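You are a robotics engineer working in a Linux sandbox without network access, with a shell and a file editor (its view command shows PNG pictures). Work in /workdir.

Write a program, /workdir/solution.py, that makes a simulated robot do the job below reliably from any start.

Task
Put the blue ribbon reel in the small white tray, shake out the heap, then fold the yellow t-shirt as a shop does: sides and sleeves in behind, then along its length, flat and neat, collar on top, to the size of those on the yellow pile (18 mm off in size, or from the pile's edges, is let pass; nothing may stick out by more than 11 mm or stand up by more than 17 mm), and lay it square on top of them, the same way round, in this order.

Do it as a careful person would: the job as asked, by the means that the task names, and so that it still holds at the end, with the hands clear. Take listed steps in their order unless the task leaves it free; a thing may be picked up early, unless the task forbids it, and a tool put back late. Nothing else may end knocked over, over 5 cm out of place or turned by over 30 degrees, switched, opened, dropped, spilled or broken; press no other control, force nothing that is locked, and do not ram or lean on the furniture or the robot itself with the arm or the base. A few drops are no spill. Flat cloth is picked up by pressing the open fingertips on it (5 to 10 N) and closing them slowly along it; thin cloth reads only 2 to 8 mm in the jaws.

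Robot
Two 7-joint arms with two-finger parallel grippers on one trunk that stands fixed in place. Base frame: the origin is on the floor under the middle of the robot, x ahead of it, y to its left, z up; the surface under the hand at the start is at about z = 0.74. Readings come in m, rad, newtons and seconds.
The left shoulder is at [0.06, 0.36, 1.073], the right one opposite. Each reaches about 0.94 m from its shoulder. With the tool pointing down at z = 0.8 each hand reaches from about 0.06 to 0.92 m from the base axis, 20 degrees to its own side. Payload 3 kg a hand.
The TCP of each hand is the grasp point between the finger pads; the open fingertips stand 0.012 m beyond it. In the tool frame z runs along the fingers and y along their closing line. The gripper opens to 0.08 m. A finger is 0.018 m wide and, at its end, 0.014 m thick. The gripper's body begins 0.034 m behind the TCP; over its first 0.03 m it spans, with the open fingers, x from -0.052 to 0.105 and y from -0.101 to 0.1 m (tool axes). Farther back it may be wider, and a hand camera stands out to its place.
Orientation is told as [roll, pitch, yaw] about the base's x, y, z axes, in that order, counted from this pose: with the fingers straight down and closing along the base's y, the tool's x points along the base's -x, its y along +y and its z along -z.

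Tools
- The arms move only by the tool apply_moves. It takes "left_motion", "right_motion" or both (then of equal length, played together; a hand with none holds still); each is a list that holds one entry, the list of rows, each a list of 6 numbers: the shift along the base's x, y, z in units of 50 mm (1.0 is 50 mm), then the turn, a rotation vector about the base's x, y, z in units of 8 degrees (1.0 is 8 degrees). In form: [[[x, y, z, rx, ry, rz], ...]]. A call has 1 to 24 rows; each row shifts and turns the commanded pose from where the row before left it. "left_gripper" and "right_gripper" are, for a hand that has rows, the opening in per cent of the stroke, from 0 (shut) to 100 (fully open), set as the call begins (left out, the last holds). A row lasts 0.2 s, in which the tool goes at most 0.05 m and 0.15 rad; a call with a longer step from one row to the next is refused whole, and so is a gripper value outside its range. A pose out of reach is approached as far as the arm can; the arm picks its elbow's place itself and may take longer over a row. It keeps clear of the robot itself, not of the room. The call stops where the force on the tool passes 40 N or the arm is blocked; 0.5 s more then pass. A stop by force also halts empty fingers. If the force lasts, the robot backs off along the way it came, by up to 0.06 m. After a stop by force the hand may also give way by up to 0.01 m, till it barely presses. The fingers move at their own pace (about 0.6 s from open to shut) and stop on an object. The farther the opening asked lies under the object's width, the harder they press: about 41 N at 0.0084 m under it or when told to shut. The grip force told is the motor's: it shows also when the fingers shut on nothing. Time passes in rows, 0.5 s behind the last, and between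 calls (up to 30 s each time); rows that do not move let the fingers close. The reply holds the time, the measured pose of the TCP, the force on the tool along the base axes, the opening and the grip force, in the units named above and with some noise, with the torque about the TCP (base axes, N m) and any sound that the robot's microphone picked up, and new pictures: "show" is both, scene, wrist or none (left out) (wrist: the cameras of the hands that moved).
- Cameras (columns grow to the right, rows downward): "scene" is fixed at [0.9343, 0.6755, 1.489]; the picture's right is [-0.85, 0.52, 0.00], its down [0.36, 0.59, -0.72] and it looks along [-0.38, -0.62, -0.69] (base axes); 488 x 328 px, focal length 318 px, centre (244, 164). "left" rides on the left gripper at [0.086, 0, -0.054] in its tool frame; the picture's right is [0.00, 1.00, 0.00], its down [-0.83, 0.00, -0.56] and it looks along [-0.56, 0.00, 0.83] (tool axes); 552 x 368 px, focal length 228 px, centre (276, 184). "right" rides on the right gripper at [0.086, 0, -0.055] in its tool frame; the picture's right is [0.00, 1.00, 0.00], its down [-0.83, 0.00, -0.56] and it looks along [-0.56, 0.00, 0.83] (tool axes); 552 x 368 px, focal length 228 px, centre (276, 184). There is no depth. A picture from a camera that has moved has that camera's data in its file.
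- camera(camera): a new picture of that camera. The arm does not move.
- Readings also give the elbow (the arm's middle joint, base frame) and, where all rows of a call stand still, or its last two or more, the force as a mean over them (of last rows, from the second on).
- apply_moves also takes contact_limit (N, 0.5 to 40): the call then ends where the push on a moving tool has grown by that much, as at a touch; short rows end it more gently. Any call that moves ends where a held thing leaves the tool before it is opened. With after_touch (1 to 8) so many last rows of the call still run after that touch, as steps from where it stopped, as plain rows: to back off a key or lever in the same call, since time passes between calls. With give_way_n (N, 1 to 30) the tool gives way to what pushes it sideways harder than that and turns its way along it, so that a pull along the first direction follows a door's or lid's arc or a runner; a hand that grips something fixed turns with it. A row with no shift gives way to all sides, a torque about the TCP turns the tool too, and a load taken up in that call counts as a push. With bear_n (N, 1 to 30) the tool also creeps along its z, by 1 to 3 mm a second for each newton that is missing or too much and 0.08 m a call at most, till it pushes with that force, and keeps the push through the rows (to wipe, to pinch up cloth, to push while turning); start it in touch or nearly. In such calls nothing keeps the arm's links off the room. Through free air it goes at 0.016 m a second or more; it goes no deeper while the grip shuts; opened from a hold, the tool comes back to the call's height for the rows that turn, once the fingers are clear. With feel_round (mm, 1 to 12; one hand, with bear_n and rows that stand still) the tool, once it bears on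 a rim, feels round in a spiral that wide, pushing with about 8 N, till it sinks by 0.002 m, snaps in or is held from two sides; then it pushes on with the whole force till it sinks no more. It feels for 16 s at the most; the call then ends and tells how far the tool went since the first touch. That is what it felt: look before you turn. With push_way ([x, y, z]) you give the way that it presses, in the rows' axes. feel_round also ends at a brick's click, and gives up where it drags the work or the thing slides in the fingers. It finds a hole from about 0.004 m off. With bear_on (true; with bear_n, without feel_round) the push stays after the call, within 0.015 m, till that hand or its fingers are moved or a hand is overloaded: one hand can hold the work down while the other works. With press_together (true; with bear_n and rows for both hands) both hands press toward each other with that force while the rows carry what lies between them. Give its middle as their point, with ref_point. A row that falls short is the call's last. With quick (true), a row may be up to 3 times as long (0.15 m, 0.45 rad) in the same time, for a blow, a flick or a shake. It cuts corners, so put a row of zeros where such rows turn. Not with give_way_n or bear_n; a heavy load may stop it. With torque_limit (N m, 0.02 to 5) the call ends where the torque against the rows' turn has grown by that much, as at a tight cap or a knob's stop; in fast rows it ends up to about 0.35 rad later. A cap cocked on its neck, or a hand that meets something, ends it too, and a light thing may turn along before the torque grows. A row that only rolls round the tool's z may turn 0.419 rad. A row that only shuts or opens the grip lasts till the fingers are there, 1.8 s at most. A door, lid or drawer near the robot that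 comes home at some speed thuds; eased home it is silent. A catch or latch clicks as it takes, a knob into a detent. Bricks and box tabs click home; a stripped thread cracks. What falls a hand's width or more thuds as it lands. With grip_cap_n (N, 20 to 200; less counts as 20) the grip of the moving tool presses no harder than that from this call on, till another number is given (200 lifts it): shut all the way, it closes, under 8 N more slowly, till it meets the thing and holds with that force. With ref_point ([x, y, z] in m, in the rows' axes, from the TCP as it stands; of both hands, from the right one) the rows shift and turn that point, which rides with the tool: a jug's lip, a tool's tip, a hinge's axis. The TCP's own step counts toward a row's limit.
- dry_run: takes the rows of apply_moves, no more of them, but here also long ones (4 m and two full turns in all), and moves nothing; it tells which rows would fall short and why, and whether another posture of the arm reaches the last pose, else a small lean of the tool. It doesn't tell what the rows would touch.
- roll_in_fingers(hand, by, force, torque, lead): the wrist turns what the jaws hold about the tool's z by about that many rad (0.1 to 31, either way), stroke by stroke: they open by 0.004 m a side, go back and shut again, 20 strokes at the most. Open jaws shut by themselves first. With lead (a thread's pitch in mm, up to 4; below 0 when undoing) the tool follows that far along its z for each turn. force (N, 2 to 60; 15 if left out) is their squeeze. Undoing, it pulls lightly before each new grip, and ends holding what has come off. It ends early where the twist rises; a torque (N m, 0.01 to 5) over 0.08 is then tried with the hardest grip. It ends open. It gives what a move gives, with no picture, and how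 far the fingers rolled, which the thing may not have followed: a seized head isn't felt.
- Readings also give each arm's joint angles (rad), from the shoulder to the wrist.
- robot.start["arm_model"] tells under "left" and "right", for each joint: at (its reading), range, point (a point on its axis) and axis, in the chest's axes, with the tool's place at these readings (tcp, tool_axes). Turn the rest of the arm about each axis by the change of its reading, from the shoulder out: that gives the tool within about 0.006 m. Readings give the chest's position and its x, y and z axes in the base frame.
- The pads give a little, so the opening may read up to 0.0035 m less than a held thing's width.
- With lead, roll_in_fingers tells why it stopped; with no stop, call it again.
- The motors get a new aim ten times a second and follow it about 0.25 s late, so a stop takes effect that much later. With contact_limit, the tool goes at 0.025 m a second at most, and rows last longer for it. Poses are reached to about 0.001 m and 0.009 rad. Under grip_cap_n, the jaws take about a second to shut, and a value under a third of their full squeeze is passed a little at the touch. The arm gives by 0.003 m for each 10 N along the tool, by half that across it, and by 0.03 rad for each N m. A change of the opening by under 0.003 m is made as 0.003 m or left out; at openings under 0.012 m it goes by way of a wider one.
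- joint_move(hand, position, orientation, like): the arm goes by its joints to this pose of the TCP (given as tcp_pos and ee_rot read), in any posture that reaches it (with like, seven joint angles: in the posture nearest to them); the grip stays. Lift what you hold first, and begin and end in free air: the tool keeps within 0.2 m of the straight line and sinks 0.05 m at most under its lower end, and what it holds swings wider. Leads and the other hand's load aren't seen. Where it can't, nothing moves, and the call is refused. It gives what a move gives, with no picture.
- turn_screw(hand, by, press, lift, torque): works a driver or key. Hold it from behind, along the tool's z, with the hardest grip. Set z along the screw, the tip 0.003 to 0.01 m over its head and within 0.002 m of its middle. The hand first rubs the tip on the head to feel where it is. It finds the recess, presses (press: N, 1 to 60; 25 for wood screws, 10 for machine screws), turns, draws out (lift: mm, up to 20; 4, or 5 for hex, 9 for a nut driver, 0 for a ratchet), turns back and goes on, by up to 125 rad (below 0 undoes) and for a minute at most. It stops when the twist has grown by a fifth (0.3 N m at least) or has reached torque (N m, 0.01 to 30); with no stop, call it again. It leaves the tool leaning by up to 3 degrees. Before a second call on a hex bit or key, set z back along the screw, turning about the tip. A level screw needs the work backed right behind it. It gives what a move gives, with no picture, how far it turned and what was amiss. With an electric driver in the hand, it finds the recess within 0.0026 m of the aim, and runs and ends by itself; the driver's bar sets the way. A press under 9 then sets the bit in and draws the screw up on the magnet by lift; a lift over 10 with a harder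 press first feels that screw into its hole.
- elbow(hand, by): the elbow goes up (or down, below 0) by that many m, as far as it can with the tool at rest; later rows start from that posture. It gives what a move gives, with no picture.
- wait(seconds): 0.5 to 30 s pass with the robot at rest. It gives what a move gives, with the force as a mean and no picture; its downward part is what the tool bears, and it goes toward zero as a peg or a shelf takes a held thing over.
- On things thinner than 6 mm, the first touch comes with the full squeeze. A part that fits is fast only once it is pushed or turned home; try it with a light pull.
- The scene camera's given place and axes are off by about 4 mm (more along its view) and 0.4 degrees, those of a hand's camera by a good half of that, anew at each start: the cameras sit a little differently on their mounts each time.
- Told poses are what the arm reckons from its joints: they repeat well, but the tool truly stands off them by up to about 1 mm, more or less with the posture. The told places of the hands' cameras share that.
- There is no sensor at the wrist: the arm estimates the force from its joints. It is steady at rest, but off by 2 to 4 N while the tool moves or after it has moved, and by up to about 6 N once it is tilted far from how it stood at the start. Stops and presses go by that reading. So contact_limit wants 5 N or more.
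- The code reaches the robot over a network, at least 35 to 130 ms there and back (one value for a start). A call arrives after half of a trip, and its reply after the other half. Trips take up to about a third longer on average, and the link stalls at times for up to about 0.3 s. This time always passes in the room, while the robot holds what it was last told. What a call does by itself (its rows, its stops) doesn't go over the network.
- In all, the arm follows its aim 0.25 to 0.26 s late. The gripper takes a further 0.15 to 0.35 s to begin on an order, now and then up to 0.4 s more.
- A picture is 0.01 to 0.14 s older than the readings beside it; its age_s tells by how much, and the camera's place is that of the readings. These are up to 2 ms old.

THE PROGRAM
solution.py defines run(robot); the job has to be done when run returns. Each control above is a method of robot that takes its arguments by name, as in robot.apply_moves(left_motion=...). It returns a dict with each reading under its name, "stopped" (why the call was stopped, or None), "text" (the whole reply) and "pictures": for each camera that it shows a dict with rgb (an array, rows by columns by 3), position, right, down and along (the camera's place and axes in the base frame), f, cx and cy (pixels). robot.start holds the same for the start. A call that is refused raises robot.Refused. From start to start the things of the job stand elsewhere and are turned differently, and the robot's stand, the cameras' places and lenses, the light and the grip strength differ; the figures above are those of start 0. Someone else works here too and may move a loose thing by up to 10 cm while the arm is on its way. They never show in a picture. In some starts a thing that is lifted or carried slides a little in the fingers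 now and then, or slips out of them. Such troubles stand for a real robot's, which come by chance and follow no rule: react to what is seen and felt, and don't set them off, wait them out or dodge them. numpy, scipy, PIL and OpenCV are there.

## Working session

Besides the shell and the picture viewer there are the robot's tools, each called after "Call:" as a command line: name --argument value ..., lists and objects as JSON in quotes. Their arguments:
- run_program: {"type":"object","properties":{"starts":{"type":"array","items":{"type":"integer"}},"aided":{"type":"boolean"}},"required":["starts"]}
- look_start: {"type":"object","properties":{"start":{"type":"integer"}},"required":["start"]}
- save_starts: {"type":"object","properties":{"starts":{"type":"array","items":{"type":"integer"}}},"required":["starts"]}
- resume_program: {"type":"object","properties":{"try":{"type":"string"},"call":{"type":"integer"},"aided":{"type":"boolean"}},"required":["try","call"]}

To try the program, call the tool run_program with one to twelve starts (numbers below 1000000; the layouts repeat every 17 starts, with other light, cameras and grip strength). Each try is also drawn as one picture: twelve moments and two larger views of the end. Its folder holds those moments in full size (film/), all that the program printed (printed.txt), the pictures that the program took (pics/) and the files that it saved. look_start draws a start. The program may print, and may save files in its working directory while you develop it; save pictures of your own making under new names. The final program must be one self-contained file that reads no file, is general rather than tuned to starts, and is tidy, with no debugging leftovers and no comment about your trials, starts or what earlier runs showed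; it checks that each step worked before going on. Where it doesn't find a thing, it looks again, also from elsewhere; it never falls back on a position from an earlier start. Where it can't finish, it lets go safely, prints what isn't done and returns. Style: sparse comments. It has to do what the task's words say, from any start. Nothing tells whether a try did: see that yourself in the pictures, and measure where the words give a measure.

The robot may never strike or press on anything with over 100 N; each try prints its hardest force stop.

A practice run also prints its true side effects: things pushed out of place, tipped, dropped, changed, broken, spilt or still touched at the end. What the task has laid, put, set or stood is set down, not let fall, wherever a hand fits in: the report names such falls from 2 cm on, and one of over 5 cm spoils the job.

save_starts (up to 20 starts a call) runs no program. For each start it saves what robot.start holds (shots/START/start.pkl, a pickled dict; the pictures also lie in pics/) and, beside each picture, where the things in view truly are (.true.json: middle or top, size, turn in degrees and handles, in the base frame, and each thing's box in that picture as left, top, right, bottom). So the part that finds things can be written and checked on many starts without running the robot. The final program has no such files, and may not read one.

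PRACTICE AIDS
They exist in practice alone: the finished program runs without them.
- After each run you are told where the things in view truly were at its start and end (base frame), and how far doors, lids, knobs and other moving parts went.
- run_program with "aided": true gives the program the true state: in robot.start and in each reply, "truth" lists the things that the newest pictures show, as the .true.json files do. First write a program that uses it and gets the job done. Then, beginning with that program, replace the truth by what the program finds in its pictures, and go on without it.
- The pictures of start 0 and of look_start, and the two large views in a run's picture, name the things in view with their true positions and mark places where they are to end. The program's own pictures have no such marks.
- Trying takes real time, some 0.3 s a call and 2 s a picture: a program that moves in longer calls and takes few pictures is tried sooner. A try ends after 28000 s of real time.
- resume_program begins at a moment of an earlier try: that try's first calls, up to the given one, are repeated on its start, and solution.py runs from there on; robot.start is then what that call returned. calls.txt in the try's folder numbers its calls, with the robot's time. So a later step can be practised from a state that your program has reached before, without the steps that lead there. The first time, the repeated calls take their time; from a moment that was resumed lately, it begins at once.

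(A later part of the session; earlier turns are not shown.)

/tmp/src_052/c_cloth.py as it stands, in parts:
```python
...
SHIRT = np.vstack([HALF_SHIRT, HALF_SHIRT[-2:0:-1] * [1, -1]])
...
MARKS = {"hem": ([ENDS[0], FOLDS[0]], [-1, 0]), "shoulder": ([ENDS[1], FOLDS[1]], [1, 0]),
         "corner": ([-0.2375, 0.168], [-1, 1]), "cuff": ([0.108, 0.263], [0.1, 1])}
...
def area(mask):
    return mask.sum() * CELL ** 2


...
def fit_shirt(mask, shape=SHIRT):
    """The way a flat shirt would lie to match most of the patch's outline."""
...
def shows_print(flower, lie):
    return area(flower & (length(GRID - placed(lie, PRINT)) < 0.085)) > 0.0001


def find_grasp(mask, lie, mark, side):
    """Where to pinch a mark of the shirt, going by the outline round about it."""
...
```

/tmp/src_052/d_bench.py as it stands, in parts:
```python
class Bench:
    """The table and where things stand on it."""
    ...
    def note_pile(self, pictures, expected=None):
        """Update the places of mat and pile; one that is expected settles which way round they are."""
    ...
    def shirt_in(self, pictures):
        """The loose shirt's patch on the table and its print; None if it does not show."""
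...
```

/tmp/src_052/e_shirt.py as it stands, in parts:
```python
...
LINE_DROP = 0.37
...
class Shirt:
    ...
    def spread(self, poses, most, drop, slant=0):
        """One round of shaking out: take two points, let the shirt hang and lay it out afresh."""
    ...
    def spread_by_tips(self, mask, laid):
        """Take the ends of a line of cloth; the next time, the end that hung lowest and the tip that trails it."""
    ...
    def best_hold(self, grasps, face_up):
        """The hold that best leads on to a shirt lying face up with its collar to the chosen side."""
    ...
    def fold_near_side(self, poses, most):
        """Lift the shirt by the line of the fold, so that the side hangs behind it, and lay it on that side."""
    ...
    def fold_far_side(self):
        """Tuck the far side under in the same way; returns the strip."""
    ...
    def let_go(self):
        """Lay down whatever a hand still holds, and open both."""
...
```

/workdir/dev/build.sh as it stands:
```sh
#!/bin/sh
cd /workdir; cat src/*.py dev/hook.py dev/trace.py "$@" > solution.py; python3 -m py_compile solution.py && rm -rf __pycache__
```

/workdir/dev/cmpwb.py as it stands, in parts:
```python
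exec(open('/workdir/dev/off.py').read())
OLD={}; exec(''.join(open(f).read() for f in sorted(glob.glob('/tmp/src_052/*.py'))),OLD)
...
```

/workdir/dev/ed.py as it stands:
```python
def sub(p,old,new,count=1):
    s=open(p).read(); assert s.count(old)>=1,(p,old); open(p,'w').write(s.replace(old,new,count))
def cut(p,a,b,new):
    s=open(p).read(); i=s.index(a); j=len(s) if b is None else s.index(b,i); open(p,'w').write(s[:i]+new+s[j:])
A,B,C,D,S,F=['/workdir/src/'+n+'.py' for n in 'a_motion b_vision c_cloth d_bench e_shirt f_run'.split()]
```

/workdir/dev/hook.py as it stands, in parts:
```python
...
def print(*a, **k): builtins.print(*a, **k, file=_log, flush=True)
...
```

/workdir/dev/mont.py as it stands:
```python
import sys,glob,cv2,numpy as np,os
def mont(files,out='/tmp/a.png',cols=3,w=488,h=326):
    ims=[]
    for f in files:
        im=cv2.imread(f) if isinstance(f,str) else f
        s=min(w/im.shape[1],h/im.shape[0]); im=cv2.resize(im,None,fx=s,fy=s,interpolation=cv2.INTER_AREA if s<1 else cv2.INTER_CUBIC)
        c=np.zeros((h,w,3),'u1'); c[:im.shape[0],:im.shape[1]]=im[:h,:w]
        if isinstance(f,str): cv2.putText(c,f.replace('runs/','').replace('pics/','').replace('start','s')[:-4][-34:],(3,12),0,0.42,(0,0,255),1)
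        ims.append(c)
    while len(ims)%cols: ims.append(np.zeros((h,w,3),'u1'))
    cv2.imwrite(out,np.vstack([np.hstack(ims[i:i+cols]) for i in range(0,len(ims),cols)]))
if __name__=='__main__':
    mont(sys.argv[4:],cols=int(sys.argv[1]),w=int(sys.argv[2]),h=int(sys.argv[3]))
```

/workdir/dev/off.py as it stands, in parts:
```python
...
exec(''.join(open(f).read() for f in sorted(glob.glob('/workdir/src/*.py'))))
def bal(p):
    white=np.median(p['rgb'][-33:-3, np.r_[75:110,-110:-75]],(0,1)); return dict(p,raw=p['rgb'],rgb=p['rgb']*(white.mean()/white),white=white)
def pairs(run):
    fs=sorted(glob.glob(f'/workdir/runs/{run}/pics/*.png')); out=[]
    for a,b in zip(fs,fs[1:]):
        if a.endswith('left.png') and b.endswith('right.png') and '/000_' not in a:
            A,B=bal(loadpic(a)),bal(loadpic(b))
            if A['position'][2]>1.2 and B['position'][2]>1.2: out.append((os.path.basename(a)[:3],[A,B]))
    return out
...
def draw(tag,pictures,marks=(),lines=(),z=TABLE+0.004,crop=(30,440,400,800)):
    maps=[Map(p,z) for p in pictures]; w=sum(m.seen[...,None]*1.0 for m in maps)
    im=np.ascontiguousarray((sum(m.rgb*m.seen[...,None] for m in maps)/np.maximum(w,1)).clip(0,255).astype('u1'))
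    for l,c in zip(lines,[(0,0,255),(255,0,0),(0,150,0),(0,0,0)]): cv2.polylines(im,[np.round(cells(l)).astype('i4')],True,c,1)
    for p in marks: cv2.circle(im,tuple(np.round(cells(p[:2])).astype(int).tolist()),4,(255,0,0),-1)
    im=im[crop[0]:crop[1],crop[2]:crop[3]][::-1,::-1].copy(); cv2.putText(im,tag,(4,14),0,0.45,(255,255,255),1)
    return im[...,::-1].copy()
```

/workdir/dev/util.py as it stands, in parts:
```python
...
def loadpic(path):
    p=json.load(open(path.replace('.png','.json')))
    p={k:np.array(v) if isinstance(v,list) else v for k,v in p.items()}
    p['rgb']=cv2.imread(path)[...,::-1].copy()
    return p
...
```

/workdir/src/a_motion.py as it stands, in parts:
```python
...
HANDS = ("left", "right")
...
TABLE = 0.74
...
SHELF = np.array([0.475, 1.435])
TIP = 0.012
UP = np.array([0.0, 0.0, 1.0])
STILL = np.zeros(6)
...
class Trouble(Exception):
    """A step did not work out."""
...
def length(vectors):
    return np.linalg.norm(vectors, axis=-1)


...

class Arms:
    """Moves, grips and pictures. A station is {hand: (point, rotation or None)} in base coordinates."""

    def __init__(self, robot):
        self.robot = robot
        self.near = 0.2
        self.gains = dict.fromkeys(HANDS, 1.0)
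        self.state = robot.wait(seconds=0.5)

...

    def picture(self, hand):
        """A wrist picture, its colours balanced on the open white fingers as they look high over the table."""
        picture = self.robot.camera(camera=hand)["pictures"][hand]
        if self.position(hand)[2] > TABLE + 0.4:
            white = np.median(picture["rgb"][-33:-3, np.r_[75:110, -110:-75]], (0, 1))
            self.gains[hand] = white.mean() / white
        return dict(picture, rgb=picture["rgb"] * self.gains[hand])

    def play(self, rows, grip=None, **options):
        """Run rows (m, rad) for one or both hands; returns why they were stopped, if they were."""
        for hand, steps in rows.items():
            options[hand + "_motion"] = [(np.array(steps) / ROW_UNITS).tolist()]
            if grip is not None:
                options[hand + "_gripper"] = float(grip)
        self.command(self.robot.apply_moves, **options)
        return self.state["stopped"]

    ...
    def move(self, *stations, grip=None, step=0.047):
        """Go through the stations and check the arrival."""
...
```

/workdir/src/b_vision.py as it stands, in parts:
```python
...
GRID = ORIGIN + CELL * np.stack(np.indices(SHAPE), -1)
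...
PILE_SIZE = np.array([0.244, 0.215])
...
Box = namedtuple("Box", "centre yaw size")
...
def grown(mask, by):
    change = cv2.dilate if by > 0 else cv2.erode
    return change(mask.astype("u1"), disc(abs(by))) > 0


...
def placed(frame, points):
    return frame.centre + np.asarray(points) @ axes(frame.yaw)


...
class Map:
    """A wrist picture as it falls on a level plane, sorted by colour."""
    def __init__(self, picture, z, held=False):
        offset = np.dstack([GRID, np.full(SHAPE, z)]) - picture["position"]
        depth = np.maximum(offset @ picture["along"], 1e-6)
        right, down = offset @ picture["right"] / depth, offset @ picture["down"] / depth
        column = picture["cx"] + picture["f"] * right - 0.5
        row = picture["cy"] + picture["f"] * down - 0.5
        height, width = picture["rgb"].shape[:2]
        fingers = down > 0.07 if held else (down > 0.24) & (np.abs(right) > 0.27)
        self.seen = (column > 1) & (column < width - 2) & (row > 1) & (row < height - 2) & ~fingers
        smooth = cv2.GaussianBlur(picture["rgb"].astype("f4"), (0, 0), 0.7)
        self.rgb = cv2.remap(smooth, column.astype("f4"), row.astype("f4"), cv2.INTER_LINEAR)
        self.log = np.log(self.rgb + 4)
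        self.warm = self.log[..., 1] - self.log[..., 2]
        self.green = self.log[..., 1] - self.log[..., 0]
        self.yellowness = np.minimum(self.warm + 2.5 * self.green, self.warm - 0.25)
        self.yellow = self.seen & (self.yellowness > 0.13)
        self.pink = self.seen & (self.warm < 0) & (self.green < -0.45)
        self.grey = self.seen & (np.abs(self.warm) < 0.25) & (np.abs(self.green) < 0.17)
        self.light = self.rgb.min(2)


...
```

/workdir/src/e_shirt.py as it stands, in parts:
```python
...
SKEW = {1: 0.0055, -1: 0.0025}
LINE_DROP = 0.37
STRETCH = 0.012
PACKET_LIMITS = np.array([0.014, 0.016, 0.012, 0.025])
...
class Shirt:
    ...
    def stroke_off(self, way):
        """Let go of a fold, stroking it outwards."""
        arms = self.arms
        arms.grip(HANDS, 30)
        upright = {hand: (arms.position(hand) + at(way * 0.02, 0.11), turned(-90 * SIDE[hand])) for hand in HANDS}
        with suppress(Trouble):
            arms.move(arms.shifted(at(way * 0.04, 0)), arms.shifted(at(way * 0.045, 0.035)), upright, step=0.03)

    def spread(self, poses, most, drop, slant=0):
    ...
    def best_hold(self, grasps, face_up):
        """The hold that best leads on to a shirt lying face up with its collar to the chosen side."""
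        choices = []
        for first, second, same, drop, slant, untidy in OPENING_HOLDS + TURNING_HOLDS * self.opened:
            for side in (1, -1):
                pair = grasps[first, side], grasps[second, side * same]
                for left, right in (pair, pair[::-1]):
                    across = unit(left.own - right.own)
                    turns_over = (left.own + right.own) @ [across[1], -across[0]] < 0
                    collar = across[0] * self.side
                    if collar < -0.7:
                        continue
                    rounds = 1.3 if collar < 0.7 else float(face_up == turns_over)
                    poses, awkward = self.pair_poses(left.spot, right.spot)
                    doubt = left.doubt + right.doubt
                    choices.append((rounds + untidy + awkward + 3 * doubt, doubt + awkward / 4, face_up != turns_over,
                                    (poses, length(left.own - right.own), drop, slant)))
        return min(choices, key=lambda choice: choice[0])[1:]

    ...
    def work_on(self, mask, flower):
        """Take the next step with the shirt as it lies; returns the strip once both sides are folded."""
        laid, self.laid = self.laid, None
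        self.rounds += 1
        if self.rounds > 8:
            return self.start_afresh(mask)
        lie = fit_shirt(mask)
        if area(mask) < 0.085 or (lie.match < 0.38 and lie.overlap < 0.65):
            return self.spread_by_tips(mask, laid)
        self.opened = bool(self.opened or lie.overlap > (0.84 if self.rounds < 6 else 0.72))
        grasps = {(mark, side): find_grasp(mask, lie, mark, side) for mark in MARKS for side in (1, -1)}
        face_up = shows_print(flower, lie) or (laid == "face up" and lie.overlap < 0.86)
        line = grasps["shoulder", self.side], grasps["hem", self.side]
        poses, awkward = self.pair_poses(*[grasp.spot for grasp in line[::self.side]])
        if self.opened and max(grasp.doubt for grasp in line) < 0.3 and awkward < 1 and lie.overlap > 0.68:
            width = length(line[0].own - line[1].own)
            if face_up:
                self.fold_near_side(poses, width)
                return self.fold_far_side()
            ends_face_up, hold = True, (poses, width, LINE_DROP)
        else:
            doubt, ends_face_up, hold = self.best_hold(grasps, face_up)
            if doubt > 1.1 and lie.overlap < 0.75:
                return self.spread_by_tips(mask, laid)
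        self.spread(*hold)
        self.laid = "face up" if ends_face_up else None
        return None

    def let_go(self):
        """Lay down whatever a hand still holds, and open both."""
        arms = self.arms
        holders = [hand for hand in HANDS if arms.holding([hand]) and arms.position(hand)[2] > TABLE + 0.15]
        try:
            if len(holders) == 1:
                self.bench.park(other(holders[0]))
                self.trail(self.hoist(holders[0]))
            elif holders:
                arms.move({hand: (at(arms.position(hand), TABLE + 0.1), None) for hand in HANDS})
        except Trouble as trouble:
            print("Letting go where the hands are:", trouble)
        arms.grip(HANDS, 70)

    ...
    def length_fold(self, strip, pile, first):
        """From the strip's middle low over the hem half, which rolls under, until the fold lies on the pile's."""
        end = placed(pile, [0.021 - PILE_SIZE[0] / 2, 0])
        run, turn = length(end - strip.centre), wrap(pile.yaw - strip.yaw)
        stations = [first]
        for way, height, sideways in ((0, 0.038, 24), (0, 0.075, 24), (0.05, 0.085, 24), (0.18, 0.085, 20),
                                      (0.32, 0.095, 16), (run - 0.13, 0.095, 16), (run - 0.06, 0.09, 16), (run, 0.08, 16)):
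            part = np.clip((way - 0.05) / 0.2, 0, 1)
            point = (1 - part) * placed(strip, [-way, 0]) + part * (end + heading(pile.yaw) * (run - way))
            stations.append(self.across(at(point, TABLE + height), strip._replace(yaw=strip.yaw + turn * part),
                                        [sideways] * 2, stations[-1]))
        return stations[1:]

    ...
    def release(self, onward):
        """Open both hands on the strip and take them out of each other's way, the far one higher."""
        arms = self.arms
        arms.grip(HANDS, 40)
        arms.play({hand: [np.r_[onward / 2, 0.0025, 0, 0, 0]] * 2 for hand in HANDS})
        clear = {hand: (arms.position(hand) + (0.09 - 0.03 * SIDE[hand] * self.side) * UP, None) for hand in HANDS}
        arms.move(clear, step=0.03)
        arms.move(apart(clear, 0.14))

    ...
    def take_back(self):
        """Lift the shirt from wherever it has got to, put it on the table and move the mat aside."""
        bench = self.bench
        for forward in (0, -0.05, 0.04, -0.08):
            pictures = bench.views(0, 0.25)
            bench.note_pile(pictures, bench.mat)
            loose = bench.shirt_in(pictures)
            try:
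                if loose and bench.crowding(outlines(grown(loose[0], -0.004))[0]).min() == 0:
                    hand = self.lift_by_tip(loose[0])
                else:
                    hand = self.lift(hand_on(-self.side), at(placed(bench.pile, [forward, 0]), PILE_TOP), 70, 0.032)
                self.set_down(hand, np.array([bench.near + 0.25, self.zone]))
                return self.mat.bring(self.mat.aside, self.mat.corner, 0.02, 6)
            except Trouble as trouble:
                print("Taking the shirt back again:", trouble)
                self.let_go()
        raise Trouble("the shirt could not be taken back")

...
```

```bash
cd /workdir && python3 - <<'E'
exec(open('/workdir/dev/ed.py').read())
sub(A,"self.gains = dict.fromkeys(HANDS, 1.0)","self.gains = {}")
cut(A,"    def picture(self, hand):","    def play(",'''    def picture(self, hand):
        """A wrist picture without the camera's colour cast, which its first view of the table tells."""
        picture = self.robot.camera(camera=hand)["pictures"][hand]
        if hand not in self.gains:
            self.gains[hand] = WOOD / commonest_tint(picture["rgb"][:230])
        return dict(picture, rgb=picture["rgb"] * self.gains[hand])

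''')
sub(A,"TIP = 0.012\n","WOOD = np.array([1.21, 1.0, 0.685])\nTIP = 0.012\n")
sub(A,"class Arms:",'''def commonest_tint(rgb):
    colours = cv2.blur(rgb.astype("f4"), (7, 7))[::4, ::4].reshape(-1, 3) + 1
    tints = colours / colours[:, 1:2]
    tint = np.median(tints, 0)
    for _ in range(3):
        tint = np.median(tints[np.argsort(length(tints - tint))[:len(tints) // 3]], 0)
    return tint


class Arms:''')
sub(B,"""        self.yellowness = np.minimum(self.warm + 2.5 * self.green, self.warm - 0.25)
        self.yellow = self.seen & (self.yellowness > 0.13)""","""        self.yellow = self.seen & (np.minimum(self.warm + 2 * self.green, self.warm - 0.2) > 0.21)""")
cut('/workdir/dev/off.py',"def bal(p):","def pairs(run):","""def bal(p,g): return dict(p,raw=p['rgb'],rgb=p['rgb']*g,white=g)
""")
sub('/workdir/dev/off.py',"out=[]\n","out=[]; G=None\n")
sub('/workdir/dev/off.py',"A,B=bal(loadpic(a)),bal(loadpic(b))","A,B=loadpic(a),loadpic(b); G=G or [WOOD/commonest_tint(p['rgb'][:230]) for p in (A,B)]; A,B=bal(A,G[0]),bal(B,G[1])")
E
grep -n "yellowness" src/*.py
cat > dev/col4.py <<'E'
exec(open('/workdir/dev/off.py').read())
np.set_printoptions(precision=3,suppress=True,linewidth=220); R=[]
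for run in sorted(os.listdir('/workdir/runs')):
    if run[:3] not in('049','050','051','052','040','038','036','034'): continue
    P=pairs(run)
    if not P or P[0][0]!='003': continue
    try: S=pickle.load(open(sorted(glob.glob(f'/workdir/runs/{run}/state*.pkl'))[-1],'rb'))['Bench']
    except Exception: continue
    for cam in (0,1):
        out=[]
        for n,ps in P[:14:6]:
            p=ps[cam]; b=Map(p,TABLE); v=Map(dict(p,rgb=p['raw']),TABLE)
            top=v.seen&(GRID[...,0]>S['near']+0.03)&(GRID[...,0]<S['near']+0.72)&(GRID[...,1]<S['left']-0.03)&(GRID[...,1]>S['left']-1.38)&~grown(b.yellow,0.04)
            y=b.warm+2*b.green; c=grown(b.yellow,-0.01)
            out.append([np.median(v.warm[top]),np.median(v.green[top]),np.median(b.warm[top]),np.median(b.green[top]),np.median(y[top]),np.median(y[c]) if c.any() else np.nan,b.grey[top].mean()])
        R.append(np.nanmean(out,0))
print(len(R)); print(np.nanpercentile(R,[0,5,50,95,100],axis=0)); print(np.nanstd(R,0))
E
time python3 dev/col4.py
```

```text
48
[[ 0.311 -0.237  0.362 -0.204 -0.011  0.442  0.004]
 [ 0.321 -0.223  0.369 -0.202 -0.003  0.455  0.012]
 [ 0.378 -0.188  0.399 -0.194  0.014  0.481  0.036]
 [ 0.434 -0.152  0.437 -0.184  0.04   0.516  0.048]
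 [ 0.493 -0.08   0.452 -0.18   0.062  0.521  0.053]]
[0.039 0.025 0.02  0.005 0.014 0.019 0.014]
real	0m26.965s
user	0m26.616s
sys	0m1.226s
```

```bash
cd /workdir && sed -i 's/WOOD = np.array(\[1.21, 1.0, 0.685\])/WOOD = np.array([1.21, 1.0, 0.695])/' src/a_motion.py && python3 dev/cmpwb.py 052_start84 052_start68 052_start71 052_start72 052_start73 052_start75 052_start76 052_start79 052_start80 052_start81 052_start82 052_start83 | awk '{print $1,$2,$5,$8,$11,$13,$16}' | column -c 200
```

```text
bash: column: command not found
```

```bash
cd /workdir && python3 dev/cmpwb.py 052_start84 052_start68 052_start71 052_start72 052_start73 052_start75 052_start76 052_start79 052_start80 052_start81 052_start82 052_start83 | awk '{printf "%s %s d%s y%s a%s e%s | ", substr($1,10),$2,$5,$8,$11,$16; if (NR%4==0) print ""}'
```

```text
84 003 d0.1 y-0.1 a0.0408 e-2.36 | 84 038 d0.9 y0.1 a0.0209 e-46.90 | 84 060 d1.7 y0.3 a0.0665 e-2.08 | 84 100 d1.5 y-0.0 a0.1485 e-1.65 | 
84 138 d1.4 y-0.1 a0.1788 e-1.86 | 84 171 d2.0 y-0.0 a0.1439 e-1.55 | 84 193 d2.0 y-0.1 a0.0952 e-1.64 | 68 003 d0.4 y0.1 a0.0356 e-0.44 | 
68 039 d0.1 y-0.0 a0.0299 e-0.44 | 68 064 d0.3 y-0.1 a0.0686 e0.55 | 68 104 d0.1 y-0.0 a0.1695 e0.45 | 68 138 d0.3 y-0.0 a0.0934 e0.41 | 
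68 181 d0.5 y0.0 anan enan | 68 194 d0.3 y-0.1 anan enan | 71 003 d0.2 y-0.1 a0.0375 e-0.57 | 71 046 d0.2 y-0.1 a0.0312 e-0.55 | 
71 069 d0.2 y-0.0 a0.0266 e-0.35 | 71 090 d0.0 y-0.1 a0.0500 e-0.65 | 71 125 d0.1 y-0.0 a0.1125 e-0.70 | 71 159 d0.1 y-0.0 a0.1323 e-0.53 | 
71 194 d0.1 y-0.0 a0.0959 e-0.43 | 72 003 d0.2 y-0.0 a0.0343 e0.11 | 72 039 d0.2 y0.1 a0.0275 e0.10 | 72 062 d0.2 y0.1 a0.0656 e-0.05 | 
72 103 d0.2 y0.1 a0.1198 e0.01 | 72 132 d0.3 y0.1 a0.1275 e-0.08 | 72 170 d0.2 y0.0 a0.1385 e-0.05 | 72 191 d0.2 y-0.0 a0.0996 e0.11 | 
73 003 d0.1 y0.0 a0.0354 e-0.10 | 73 041 d0.2 y0.2 a0.0318 e-0.19 | 73 065 d0.3 y-0.1 a0.0561 e0.10 | 73 107 d0.3 y-0.1 a0.1616 e0.20 | 
73 143 d0.3 y-0.0 a0.1393 e0.27 | 73 165 d0.4 y-0.1 a0.0969 e-0.25 | 73 204 d0.6 y-0.4 anan enan | 75 003 d2.4 y-0.3 a0.0368 e0.93 | 
75 031 d0.2 y0.0 a0.0319 e0.66 | 75 048 d0.2 y-0.0 a0.0332 e0.89 | 75 088 d0.1 y0.0 a0.1263 e0.59 | 75 125 d0.1 y-0.0 a0.1348 e0.55 | 
75 146 d0.2 y0.0 a0.0931 e0.51 | 75 183 d0.2 y0.1 anan enan | 76 003 d0.5 y-0.1 a0.0335 e-1.48 | 76 039 d0.2 y-0.0 a0.0345 e-1.75 | 
76 066 d0.4 y-0.0 a0.0267 e-1.61 | 76 079 d0.0 y0.1 a0.0229 e-1.33 | 76 117 d0.2 y0.2 a0.1019 e-1.73 | 76 153 d0.3 y0.1 a0.1553 e-1.30 | 
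76 183 d0.9 y-0.1 a0.0888 e-0.96 | 79 003 d0.1 y-0.1 a0.0426 e0.00 | 79 039 d0.2 y0.0 a0.0293 e0.10 | 79 063 d0.2 y-0.0 a0.0248 e0.12 | 
79 085 d0.1 y0.1 a0.0649 e-0.36 | 79 122 d0.1 y-0.0 a0.1666 e-0.24 | 79 153 d0.1 y-0.0 a0.0959 e-0.23 | 79 204 d0.1 y-0.1 anan enan | 
80 003 d0.2 y-0.0 a0.0282 e-0.72 | 80 031 d0.2 y-0.0 a0.0289 e-0.60 | 80 053 d0.1 y-0.1 a0.0348 e-0.75 | 80 075 d0.0 y0.0 a0.0628 e-0.16 | 
80 111 d0.1 y-0.1 a0.1700 e-0.28 | 80 149 d0.0 y-0.0 a0.1427 e-0.30 | 80 170 d0.1 y-0.0 a0.0950 e-0.32 | 81 003 d0.1 y0.1 a0.0296 e1.14 | 
81 036 d0.3 y-0.1 a0.0345 e1.29 | 81 053 d0.5 y-0.2 a0.0363 e1.32 | 81 092 d0.4 y-0.1 a0.1302 e0.98 | 81 133 d0.3 y-0.1 a0.1354 e0.77 | 
81 157 d0.5 y-0.0 a0.0957 e0.93 | 81 195 d0.4 y0.1 anan enan | 82 003 d0.1 y-0.1 a0.0344 e0.30 | 82 040 d0.1 y-0.0 a0.0336 e0.33 | 
82 063 d0.2 y-0.0 a0.0634 e0.00 | 82 100 d0.2 y-0.0 a0.1638 e0.14 | 82 141 d0.2 y0.0 a0.0917 e0.01 | 82 183 d0.1 y-0.0 anan enan | 
82 196 d0.2 y0.0 anan enan | 83 003 d0.0 y-0.0 a0.0404 e-0.22 | 83 045 d0.1 y0.2 a0.0236 e-0.56 | 83 064 d0.2 y0.1 a0.0208 e-0.36 | 
83 100 d0.2 y0.1 a0.1545 e-0.20 | 83 112 d0.3 y0.1 a0.1549 e-0.27 | 83 143 d0.2 y0.0 a0.0944 e-0.23 | 83 187 d0.3 y-0.0 anan enan | 
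```

```bash
cd /workdir && grep -n "near the other\|T both\|T laid\|Folding\|take_back" runs/052_start76/log.txt | head; awk '/T both/{f=1} f{print; n++} n>16{exit}' runs/052_start76/log.txt | cut -c1-420; for s in 73 79 83 80; do echo $s; awk '/T both/{f=1} f{print; n++} /T laid/{exit}' runs/052_start$s/log.txt | cut -c1-260; done
```

```text
230:T both   own (-211   92   2) (-185  -82   8) ( 152   52   1) ( 124   17   7) neck ( 220   45   2) corners (-193  -87  11) (-210  122   9) ( 220  -79  13) ( 228   97  10) top 0.782 real 1663
235:  #184 t=393.1  l [0.487, 0.465, 0.908] [4, -6, -175] F[-0.6, -1.1, -2.0] g0.0323 r [0.305, 0.445, 0.871] [16, -15, 3] F[-0.3, -0.3, 2.6] g0.0320 stopped in row 5 (left hand): the arm was blocked (arm near the other arm); the commanded pose is now the measured one stopped in row 5 (left hand): the arm was blocked (arm near the other arm); the commanded pose is now the measured one E [0.14, 0.38, 1.39] [0.16, -0.06, 1.15]
236:Folding the shirt again: a move was stopped: stopped in row 5 (left hand): the arm was blocked (arm near the other arm); the commanded pose is now the measured one
237:> take_back real 1740
T both   own (-211   92   2) (-185  -82   8) ( 152   52   1) ( 124   17   7) neck ( 220   45   2) corners (-193  -87  11) (-210  122   9) ( 220  -79  13) ( 228   97  10) top 0.782 real 1663
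  #180 t=386.8  l [0.495, 0.39, 0.838] [4, -8, -175] F[0.3, -0.8, -0.5] g0.0032 r [0.315, 0.371, 0.836] [0, -6, 6] F[-1.2, -0.5, 0.2] g0.0029   E [0.2, 0.38, 1.37] [0.18, -0.07, 1.17]
  #181 t=388.0  l [0.49, 0.431, 0.832] [4, -6, -175] F[-0.5, -0.3, 0.1] g0.0032 r [0.31, 0.41, 0.829] [8, -12, 4] F[-1.0, 0.1, 0.9] g0.0029   E [0.2, 0.39, 1.37] [0.17, -0.06, 1.16]
  #182 t=389.8 left_gr=40.0 right_g=40.0 l [0.491, 0.431, 0.832] [4, -6, -175] F[-0.4, -0.4, 0.1] g0.0323 r [0.31, 0.41, 0.829] [8, -12, 4] F[-0.5, 0.3, 2.0] g0.0320   E [0.2, 0.39, 1.37] [0.17, -0.06, 1.16]
  #183 t=391.6  l [0.487, 0.466, 0.836] [4, -6, -175] F[-0.8, -0.3, -0.7] g0.0323 r [0.307, 0.444, 0.835] [8, -12, 4] F[-1.2, 1.1, 1.6] g0.0320   E [0.2, 0.38, 1.37] [0.16, -0.05, 1.09]
  #184 t=393.1  l [0.487, 0.465, 0.908] [4, -6, -175] F[-0.6, -1.1, -2.0] g0.0323 r [0.305, 0.445, 0.871] [16, -15, 3] F[-0.3, -0.3, 2.6] g0.0320 stopped in row 5 (left hand): the arm was blocked (arm near the other arm); the commanded pose is now the measured one stopped in row 5 (left hand): the arm was blocked (arm near the other arm); the commanded pose is now the measured one E [0.14, 0.38, 1.39] [0.16, -0.06, 1
Folding the shirt again: a move was stopped: stopped in row 5 (left hand): the arm was blocked (arm near the other arm); the commanded pose is now the measured one
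> take_back real 1740
  #185 t=398.3 left_gr=100.0 right_g=100.0 l [0.459, 0.25, 1.219] [0, 10, 0] F[-0.8, 0.7, -2.3] g0.0797 r [0.461, -0.25, 1.219] [0, 10, 0] F[-0.1, 1.1, 1.2] g0.0801  
TRUE  yellow t-shirt {'own_corners': [[0.514, 0.218, 0.796], [0.322, 0.238, 0.797], [0.462, 0.26, 0.799], [0.423, 0.293, 0.801]], 'neck': [0.464, 0.202, 0.794], 'lies_open': 0.28, 'top_z': 0.834, 'centre': [0.42, 0.323, 0.803], 'corners': [[0.303, 0.427, 0.805], [0.332, 0.194, 0.797], [0.536, 0.222, 0.792], [0.488, 0.44, 0.802]]} real 1745
= pile True Box([0.414, 0.318],-83.8,[0.3, 0.25]) Box([0.416, 0.319],-83.8,[0.244, 0.215]) near/left 0.24400000000000002 0.5800000000000001
> lift left [0.416, 0.319, 0.789] 70 0.032 real 1745
  #188 t=401.0  r [0.439, -0.5, 1.08] [0, 0, 0] F[0.3, 2.1, 1.8] g0.0801  
  #189 t=403.8 left_gr=70.0 l [0.416, 0.318, 0.833] [0, 0, -6] F[-0.9, -0.4, 0.3] g0.0558  
  #190 t=405.2 bear_n=7 l [0.416, 0.318, 0.824] [0, 0, -6] F[-1.0, -0.1, -0.4] g0.0558  
  #191 t=406.6 bear_n=7 l [0.416, 0.318, 0.815] [0, 0, -6] F[-1.7, 0.2, 1.1] g0.0558  
  #192 t=407.9 bear_n=7 l [0.416, 0.318, 0.812] [0, 0, -6] F[-2.2, -0.3, 4.7] g0.0558  
73
T both   own (-222   40   2) (-213  -56   2) ( 136   47   5) ( 132  -49   1) neck ( 219  -15   2) corners (-215 -108   7) (-223   97  13) ( 210 -113  19) ( 204   97   1) top 0.778 real 1513
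  #153 t=337.8  l [0.335, -0.291, 0.836] [-4, -3, -6] F[0.8, 1.4, 0.2] g0.0042 r [0.528, -0.314, 0.839] [-4, -8, 174] F[-2.2, 2.7, 0.6] g0.0026   E [0.2, 0.12, 1.25] [0.22, -0.38, 1.36]
  #154 t=338.8  l [0.33, -0.331, 0.829] [-4, -3, -6] F[0.4, 2.9, 0.7] g0.0042 r [0.524, -0.354, 0.833] [-4, -6, 174] F[-0.7, 1.7, 0.2] g0.0026   E [0.19, 0.1, 1.22] [0.22, -0.39, 1.36]
  #155 t=344.9 left_gr=40.0 right_g=40.0 l [0.331, -0.331, 0.829] [-4, -3, -7] F[0.0, 1.4, 1.1] g0.0322 r [0.524, -0.354, 0.833] [-4, -6, 174] F[-0.7, 1.2, 0.7] g0.0316   E [0.19, 0.1, 1.22] [0.22, -0.39, 1.36]
  #156 t=345.9  l [0.327, -0.365, 0.834] [-4, -3, -7] F[0.9, 1.6, 0.4] g0.0322 r [0.52, -0.389, 0.838] [-4, -6, 174] F[-1.6, 2.4, -0.1] g0.0316   E [0.19, 0.08, 1.18] [0.21, -0.4, 1.36]
  #157 t=347.5  l [0.326, -0.366, 0.895] [-4, -3, -7] F[-0.2, 0.8, -0.3] g0.0322 r [0.52, -0.389, 0.958] [-4, -6, 174] F[-0.4, 0.4, 1.0] g0.0316   E [0.18, 0.09, 1.21] [0.13, -0.36, 1.39]
  #158 t=348.8  l [0.327, -0.225, 0.894] [-4, -3, -6] F[0.2, 0.9, -0.9] g0.0322 r [0.52, -0.53, 0.957] [-4, -6, 174] F[-2.1, 0.4, 1.6] g0.0316  
  #159 t=352.8  l [0.439, 0.501, 1.08] [0, 0, 0] F[1.8, -0.9, -0.1] g0.0322  
T laid   own (  91   51  58) (  98  -55  59) (  32   49  61) (  44  -37  58) neck ( 114   -9  48) corners (-118  -94  74) (-118  106  68) ( 108 -106  79) ( 100  112  57) top 0.822 real 1652
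79
T both   own (-154   72   2) (-214  -49   1) ( 126   42   8) ( 132  -40   3) neck ( 220  -13   2) corners (-206 -115   6) (-201   78  16) ( 208 -111  15) ( 210  100   2) top 0.78 real 1317
  #157 t=346.0  l [0.357, -0.292, 0.836] [0, -5, -8] F[-0.8, 2.9, 1.7] g0.0036 r [0.55, -0.32, 0.839] [-4, -6, 172] F[-0.2, -0.9, 1.9] g0.0050   E [0.2, 0.11, 1.24] [0.23, -0.39, 1.35]
  #158 t=346.9  l [0.351, -0.332, 0.829] [0, -3, -8] F[-1.5, 2.8, 0.4] g0.0036 r [0.545, -0.36, 0.832] [-4, -6, 172] F[-0.2, -0.4, 1.2] g0.0050   E [0.2, 0.09, 1.2] [0.23, -0.41, 1.35]
  #159 t=348.7 left_gr=40.0 right_g=40.0 l [0.351, -0.331, 0.829] [0, -3, -8] F[-1.9, 2.3, 1.1] g0.0323 r [0.545, -0.36, 0.832] [-4, -6, 172] F[-0.3, -1.1, 1.3] g0.0320   E [0.2, 0.09, 1.2] [0.23, -0.41, 1.35]
  #160 t=349.8  l [0.346, -0.366, 0.835] [0, -3, -8] F[-1.6, 1.2, 0.5] g0.0323 r [0.54, -0.394, 0.837] [-4, -6, 172] F[-0.5, -0.3, 1.3] g0.0320   E [0.19, 0.07, 1.16] [0.22, -0.41, 1.35]
  #161 t=351.4  l [0.346, -0.366, 0.894] [0, -3, -8] F[-0.4, 0.0, -0.9] g0.0323 r [0.54, -0.395, 0.957] [-4, -6, 172] F[-1.5, -0.8, 0.6] g0.0320   E [0.19, 0.08, 1.19] [0.15, -0.37, 1.39]
  #162 t=352.7  l [0.346, -0.227, 0.895] [0, -3, -8] F[-1.2, 2.4, 0.1] g0.0323 r [0.54, -0.535, 0.957] [-4, -6, 172] F[-1.4, -0.6, 0.7] g0.0320  
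  #163 t=356.7  l [0.44, 0.501, 1.08] [0, 0, 0] F[-2.2, 1.0, 1.0] g0.0323  
T laid   own (  56   91  73) (  94  -44  63) (  27   48  61) (  46  -36  57) neck ( 115  -11  45) corners (-117 -103  77) (-114  102  72) ( 109 -111  64) ( 102  109  52) top 0.826 real 1426
83
T both   own (-214   73   2) (-205  -48   1) ( 145   41   1) ( 143  -42   7) neck ( 221  -10   2) corners (-204 -110   8) (-210  114   3) ( 211 -100  15) ( 211  103   7) top 0.776 real 1264
  #141 t=310.0  l [0.552, 0.282, 0.839] [4, -11, -173] F[-2.3, -1.1, 0.9] g0.0024 r [0.362, 0.253, 0.836] [4, -3, 8] F[-0.2, -1.3, 1.7] g0.0069   E [0.25, 0.4, 1.34] [0.2, -0.14, 1.26]
  #142 t=310.9  l [0.546, 0.321, 0.833] [4, -9, -173] F[-1.3, -0.8, 0.8] g0.0022 r [0.356, 0.294, 0.83] [4, -3, 8] F[-0.1, -0.6, -0.1] g0.0069   E [0.24, 0.41, 1.34] [0.2, -0.11, 1.24]
  #143 t=312.7 left_gr=40.0 right_g=40.0 l [0.546, 0.322, 0.832] [4, -9, -173] F[-1.0, -0.9, 0.9] g0.0323 r [0.356, 0.294, 0.829] [4, -3, 8] F[-0.2, -0.2, -0.1] g0.0319   E [0.24, 0.41, 1.34] [0.2, -0.11, 1.24]
  #144 t=313.6  l [0.541, 0.356, 0.837] [4, -9, -173] F[-0.8, -0.6, -0.5] g0.0323 r [0.352, 0.328, 0.834] [4, -3, 8] F[-0.1, -0.1, 0.4] g0.0319   E [0.23, 0.42, 1.35] [0.2, -0.1, 1.21]
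  #145 t=315.2  l [0.541, 0.356, 0.957] [4, -9, -173] F[-1.8, 0.3, -1.3] g0.0323 r [0.352, 0.329, 0.895] [4, -3, 8] F[0.8, -1.6, 0.3] g0.0319   E [0.15, 0.37, 1.39] [0.19, -0.11, 1.24]
  #146 t=317.1  l [0.542, 0.496, 0.957] [4, -9, -173] F[-1.7, 0.2, -0.4] g0.0323 r [0.352, 0.187, 0.894] [4, -3, 8] F[0.7, 1.3, 0.3] g0.0319  
  #147 t=320.8  r [0.439, -0.499, 1.08] [0, 0, 0] F[-0.1, 0.3, -0.8] g0.0319  
T laid   own ( 116   69  54) (  92  -73  61) (  67   28  57) (  50  -57  64) neck ( 123  -25  49) corners (-115 -107  67) (-108   90  75) ( 110 -119  71) ( 107  108  43) top 0.826 real 1365
80
T both   own (-209   36   8) (-196  -45  10) ( 109   42   5) ( 133  -29   5) neck ( 219   11   2) corners (-223  -85  16) (-201  109  16) ( 201  -92  10) ( 215  102  16) top 0.78 real 1495
  #157 t=344.7  l [0.604, 0.37, 0.839] [4, -8, -175] F[-1.8, -1.7, 0.3] g0.0069 r [0.416, 0.35, 0.836] [8, -7, 5] F[-0.9, -1.8, -0.9] g0.0056   E [0.26, 0.41, 1.32] [0.22, -0.09, 1.18]
  #158 t=346.4  l [0.6, 0.41, 0.832] [4, -6, -175] F[-1.8, -0.9, -1.1] g0.0069 r [0.412, 0.388, 0.828] [16, -8, 3] F[0.3, -2.9, 0.9] g0.0053   E [0.26, 0.42, 1.33] [0.22, -0.08, 1.15]
  #159 t=352.6 left_gr=40.0 right_g=40.0 l [0.6, 0.41, 0.832] [4, -6, -175] F[-1.7, -0.7, -1.1] g0.0317 r [0.412, 0.389, 0.828] [16, -8, 3] F[-0.1, -2.3, 1.3] g0.0323   E [0.26, 0.42, 1.33] [0.22, -0.08, 1.15]
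  #160 t=353.6  l [0.597, 0.445, 0.837] [4, -6, -175] F[-1.8, -1.4, 1.3] g0.0317 r [0.409, 0.423, 0.833] [16, -8, 3] F[-0.2, -1.0, 0.2] g0.0323   E [0.25, 0.43, 1.33] [0.2, -0.07, 1.08]
  #161 t=355.1  l [0.597, 0.445, 0.957] [4, -6, -175] F[-1.9, -1.0, -1.1] g0.0317 r [0.408, 0.423, 0.893] [23, -12, 2] F[0.4, -0.5, 0.2] g0.0323   E [0.19, 0.4, 1.37] [0.21, -0.08, 1.16]
  #162 t=356.4  l [0.597, 0.586, 0.957] [4, -6, -175] F[-0.1, -0.5, -0.8] g0.0317 r [0.409, 0.282, 0.893] [23, -12, 2] F[0.8, -1.7, -1.4] g0.0323  
  #163 t=361.4  r [0.44, -0.499, 1.081] [0, 0, 0] F[0.7, 1.8, 1.6] g0.0323  
T laid   own (  90   22  56) (  80  -52  57) (  19   34  62) (  32  -42  60) neck ( 112    5  50) corners (-123  -90  67) (-115  102  72) (  93 -106  58) ( 111  103  69) top 0.82 real 1650
```

```bash
cd /workdir && python3 - <<'E'
exec(open('/workdir/dev/ed.py').read())
sub(S,"placed(pile, [0.021 - PILE_SIZE[0] / 2, 0])","placed(pile, [0.0185 - PILE_SIZE[0] / 2, 0])")
sub(S,"""        arms.move(clear, step=0.03)
        arms.move(apart""","""        with suppress(Trouble):
            arms.move(clear, step=0.03)
        arms.move(apart""")
sub(S,"PILE_TOP), 70, 0.032)","PILE_TOP), 45, 0.032)")
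sub(S,"""                    choices.append((rounds + untidy + awkward + 3 * doubt, doubt + awkward / 4, face_up != turns_over,
""","""                    outcome = FACES[face_up != turns_over] if first == "shoulder" else None
                    choices.append((rounds + untidy + awkward + 3 * doubt, doubt + awkward / 4, outcome,
""")
sub(S,"LINE_DROP = 0.37\n","FACES = {True: \"face up\", False: \"face down\"}\nLINE_DROP = 0.37\n")
cut(S,"        if self.opened and max(grasp.doubt","    def let_go(",'''        clear = self.opened and max(grasp.doubt for grasp in line) < 0.3 and awkward < 1 and lie.overlap > 0.68
        width = length(line[0].own - line[1].own)
        # Only a shirt that last hung by its side has a hem smooth enough for folding.
        if clear and face_up and laid in FACES.values():
            self.fold_near_side(poses, width)
            return self.fold_far_side()
        if clear and not face_up:
            outcome, hold = "face up", (poses, width, LINE_DROP)
        else:
            doubt, outcome, hold = self.best_hold(grasps, face_up)
            if doubt > 1.1 and lie.overlap < 0.75:
                return self.spread_by_tips(mask, laid)
        self.spread(*hold)
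        self.laid = outcome
        return None

''')
E
cat dev/pol.py
```

```text
exec(open('/workdir/dev/off.py').read())
import ast
def cases(run):
    L=open(f'/workdir/runs/{run}/log.txt').read().split('\n'); P=pairs(run); out=[]
    T=None; k=-1; cams=[]
    calls=[l.split() for l in open(f'/workdir/runs/{run}/calls.txt') if l[0].isdigit()]
    views=sorted(glob.glob(f'/workdir/runs/{run}/v*_view.png'))
    ts=[]
    for i,l in enumerate(L):
        if l.startswith('TRUE') and 'yellow t-shirt' in l: T=ast.literal_eval(l[l.index('{'):l.rindex('}')+1]); 
        if l.startswith('> work_on'): ts.append((float(l.split('mask(')[1][:5]),T))
    S=pickle.load(open(sorted(glob.glob(f'/workdir/runs/{run}/state*.pkl'))[-1],'rb'))
    j=0
    for n,ps in P:
        b=Bench(None); B_=S['Bench']; b.near,b.left,b.tray=B_['near'],B_['left'],Box(*B_['tray'])
        if not b.note_pile(ps): b.pile=Box(np.array([0.5,0.9]),0,PILE_SIZE)
        f=b.shirt_in(ps)
        if f and j<len(ts) and abs(area(f[0])-ts[j][0])<0.0006:
            class M: side=S['Mat']['side']; zone=S['Mat']['zone']
            out.append((n,ps,b,M,f,ts[j][1])); j+=1
    return out
if __name__=='__main__':
  ims=[]
  for run in sys.argv[1:]:
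    for n,ps,b,M,(mask,flower),T in cases(run):
        if area(mask)<0.075: continue
        sh=Shirt(b,M); lie=fit_shirt(mask)
        grasps={(mark,side):find_grasp(mask,lie,mark,side) for mark in MARKS for side in (1,-1)}
        own=np.array(T['own_corners'])[:,:2] if T else np.zeros((4,2))
        d=lambda g,idx: int(1000*length(own[idx]-g.spot).min())
        print(run,n,'a %.3f m %.2f ov %.2f'%(area(mask),lie.match,lie.overlap),' '.join('%s%+d:%.2f%s'%(k[0][:3],k[1],g.doubt,'(%d)'%d(g,slice(0,2) if k[0]=='corner' else slice(2,4)) if k[0] in('corner','cuff') else '') for k,g in grasps.items()))
        im=draw(run[:3]+' '+n,ps,[g.spot for k,g in grasps.items() if k[0]=='corner'],[placed(lie,SHIRT)],crop=(100,440,350,800) )
        for i,p in enumerate(own): 
            c=cells(p); cv2.circle(im,(int(799-c[0]),int(439-c[1])),5,(255,0,0) if i<2 else (0,150,0),2)
        ims.append(cv2.resize(im,None,fx=0.7,fy=0.7))
  while len(ims)%5: ims.append(0*ims[0])
  cv2.imwrite('/tmp/a.png',np.vstack([np.hstack(ims[i:i+5]) for i in range(0,len(ims),5)]))
```

```bash
cd /workdir && cat > dev/pol3.py <<'E'
import sys; _a=sys.argv[1:]; __name__='x'
exec(open('/workdir/dev/pol.py').read())
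ims=[]
for run in _a:
    L=open(f'/workdir/runs/{run}/log.txt').read().split('\n')
    S=pickle.load(open(sorted(glob.glob(f'/workdir/runs/{run}/state*.pkl'))[-1],'rb'))
    for n,ps in pairs(run):
        b=Bench(None); B_=S['Bench']; b.near,b.left,b.tray=B_['near'],B_['left'],Box(*B_['tray'])
        if not b.note_pile(ps): b.pile=Box(np.array([0.5,0.9]),0,PILE_SIZE)
        f=b.shirt_in(ps)
        if not f or area(f[0])<0.145: continue
        mask,flower=f
        class M: side=S['Mat']['side']; zone=S['Mat']['zone']
        sh=Shirt(b,M); sh.opened=True; lie=fit_shirt(mask)
        if lie.overlap<0.8: continue
        grasps={(mark,side):find_grasp(mask,lie,mark,side) for mark in MARKS for side in (1,-1)}
        up=shows_print(flower,lie); d,o,h=sh.best_hold(grasps,up)
        print(run,n,'side',M.side,'up',up,'ov %.2f yaw %.0f'%(lie.overlap,lie.yaw),'doubt %.2f'%d,o,np.round(h[1:],3))
        ims.append(cv2.resize(draw('%s %s %s'%(run[9:],n,o),ps,[p for p,_ in h[0].values()],[placed(lie,SHIRT)],crop=(60,440,380,830)),None,fx=0.7,fy=0.7))
while len(ims)%5: ims.append(0*ims[0])
cv2.imwrite('/tmp/a.png',np.vstack([np.hstack(ims[i:i+5]) for i in range(0,len(ims),5)]))
E
python3 dev/pol3.py $(ls runs | grep ^052)
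```

```text
052_start68 104 side 1 up True ov 0.94 yaw 159 doubt 0.06 face down [0.423 0.37  0.   ]
052_start71 142 side -1 up False ov 0.93 yaw -108 doubt 0.01 face up [0.423 0.37  0.   ]
052_start72 121 side 1 up True ov 0.91 yaw 160 doubt 0.23 face down [0.423 0.37  0.   ]
052_start73 107 side 1 up False ov 0.89 yaw 107 doubt 0.03 face up [0.423 0.37  0.   ]
052_start75 107 side 1 up True ov 0.93 yaw 157 doubt 0.19 face down [0.423 0.37  0.   ]
052_start75 258 side 1 up True ov 0.86 yaw -174 doubt 0.42 face down [0.432 0.39  0.   ]
052_start76 153 side -1 up True ov 0.88 yaw -103 doubt 0.31 face up [0.423 0.37  0.   ]
052_start79 122 side 1 up True ov 0.93 yaw 156 doubt 0.04 face down [0.423 0.37  0.   ]
052_start80 111 side -1 up False ov 0.96 yaw -158 doubt 0.06 face up [0.423 0.37  0.   ]
052_start81 112 side 1 up True ov 0.89 yaw 157 doubt 0.05 face down [0.423 0.37  0.   ]
052_start81 318 side 1 up True ov 0.81 yaw 105 doubt 0.04 face down [0.423 0.37  0.   ]
052_start82 100 side 1 up True ov 0.92 yaw 160 doubt 0.19 face down [0.423 0.37  0.   ]
052_start83 100 side -1 up True ov 0.87 yaw -9 doubt 0.10 None [ 0.311  0.46  20.   ]
052_start83 106 side -1 up True ov 0.87 yaw -9 doubt 0.10 None [ 0.311  0.46  20.   ]
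052_start83 112 side -1 up True ov 0.87 yaw -9 doubt 0.10 None [ 0.311  0.46  20.   ]
052_start83 303 side -1 up False ov 0.89 yaw -159 doubt 0.07 face up [0.432 0.39  0.   ]
052_start84 100 side 1 up False ov 0.83 yaw 106 doubt 0.18 None [0.49 0.38 0.  ]
052_start84 138 side 1 up False ov 0.94 yaw 161 doubt 0.07 face up [0.423 0.37  0.   ]
```

View /tmp/a.png

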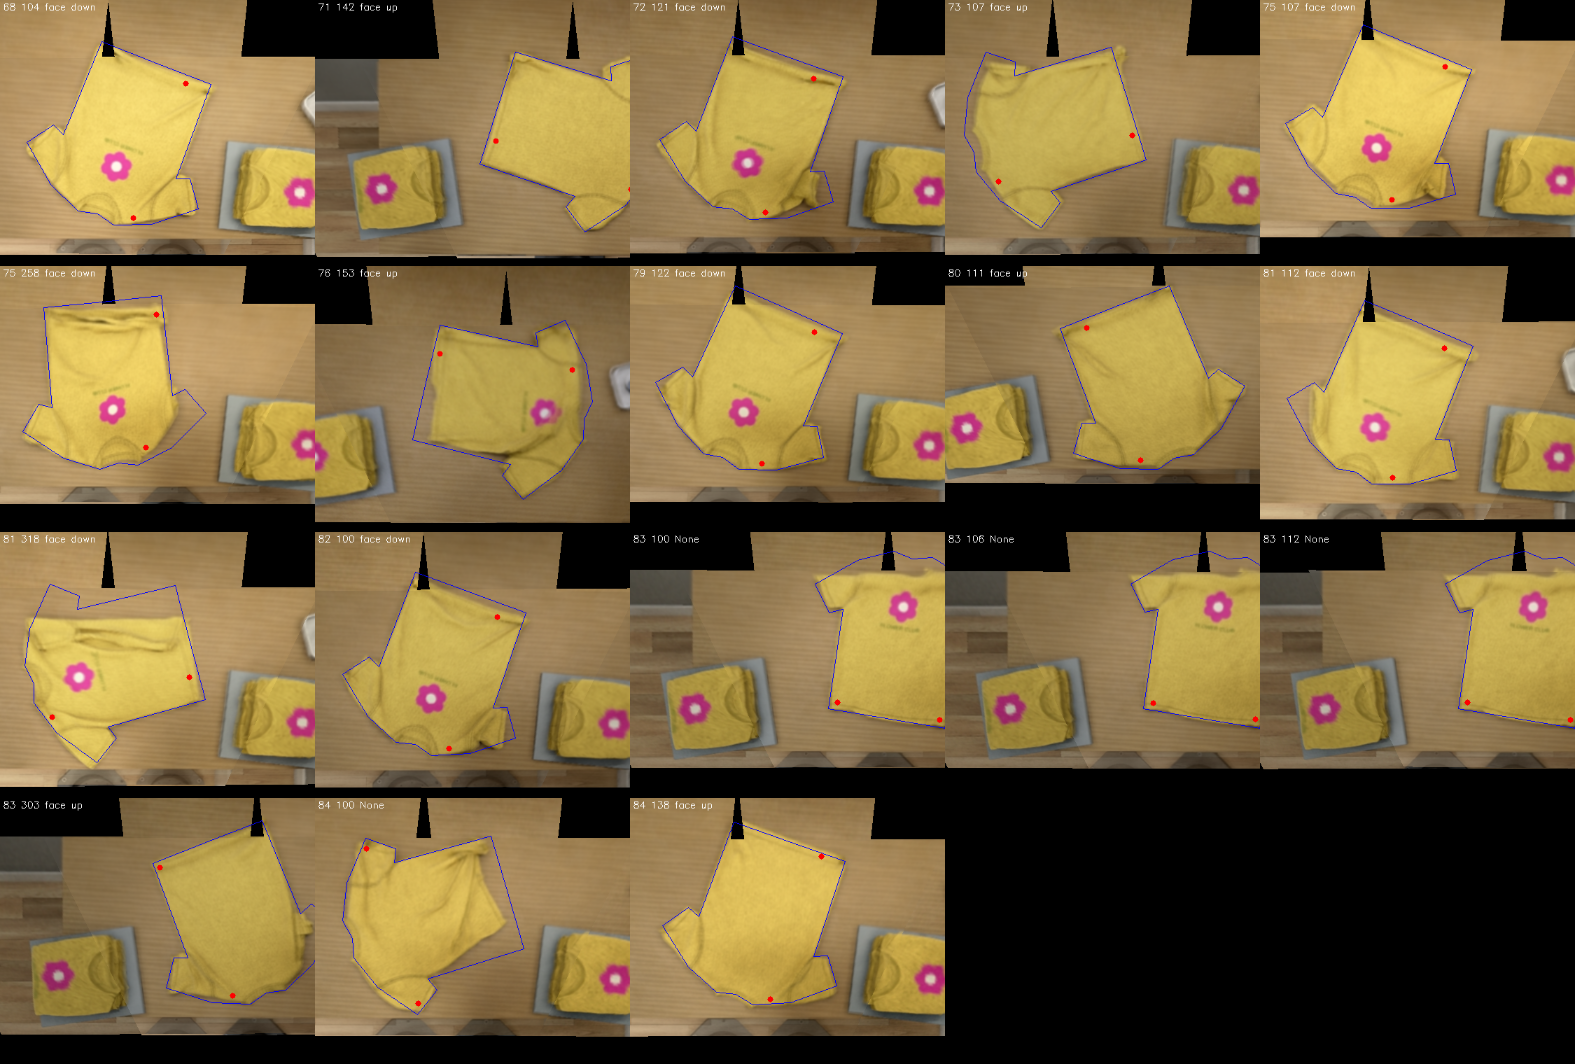

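```bash
cd /workdir && cat > dev/force.py <<'E'
LIMIT[0] = 3700
_cp3 = Shirt.check_packet
_forced = []
def _cp4(self, slack):
    _cp3(self, slack)
    print('PASSED', 'real %.0f' % (time.time() - _T0))
    if not _forced and time.time() - _T0 < 2100:
        _forced.append(1); raise Trouble('FORCED')
Shirt.check_packet = _cp4
E
sh dev/build.sh dev/x41.py dev/full.py dev/force.py
```

```text
(no output)
```

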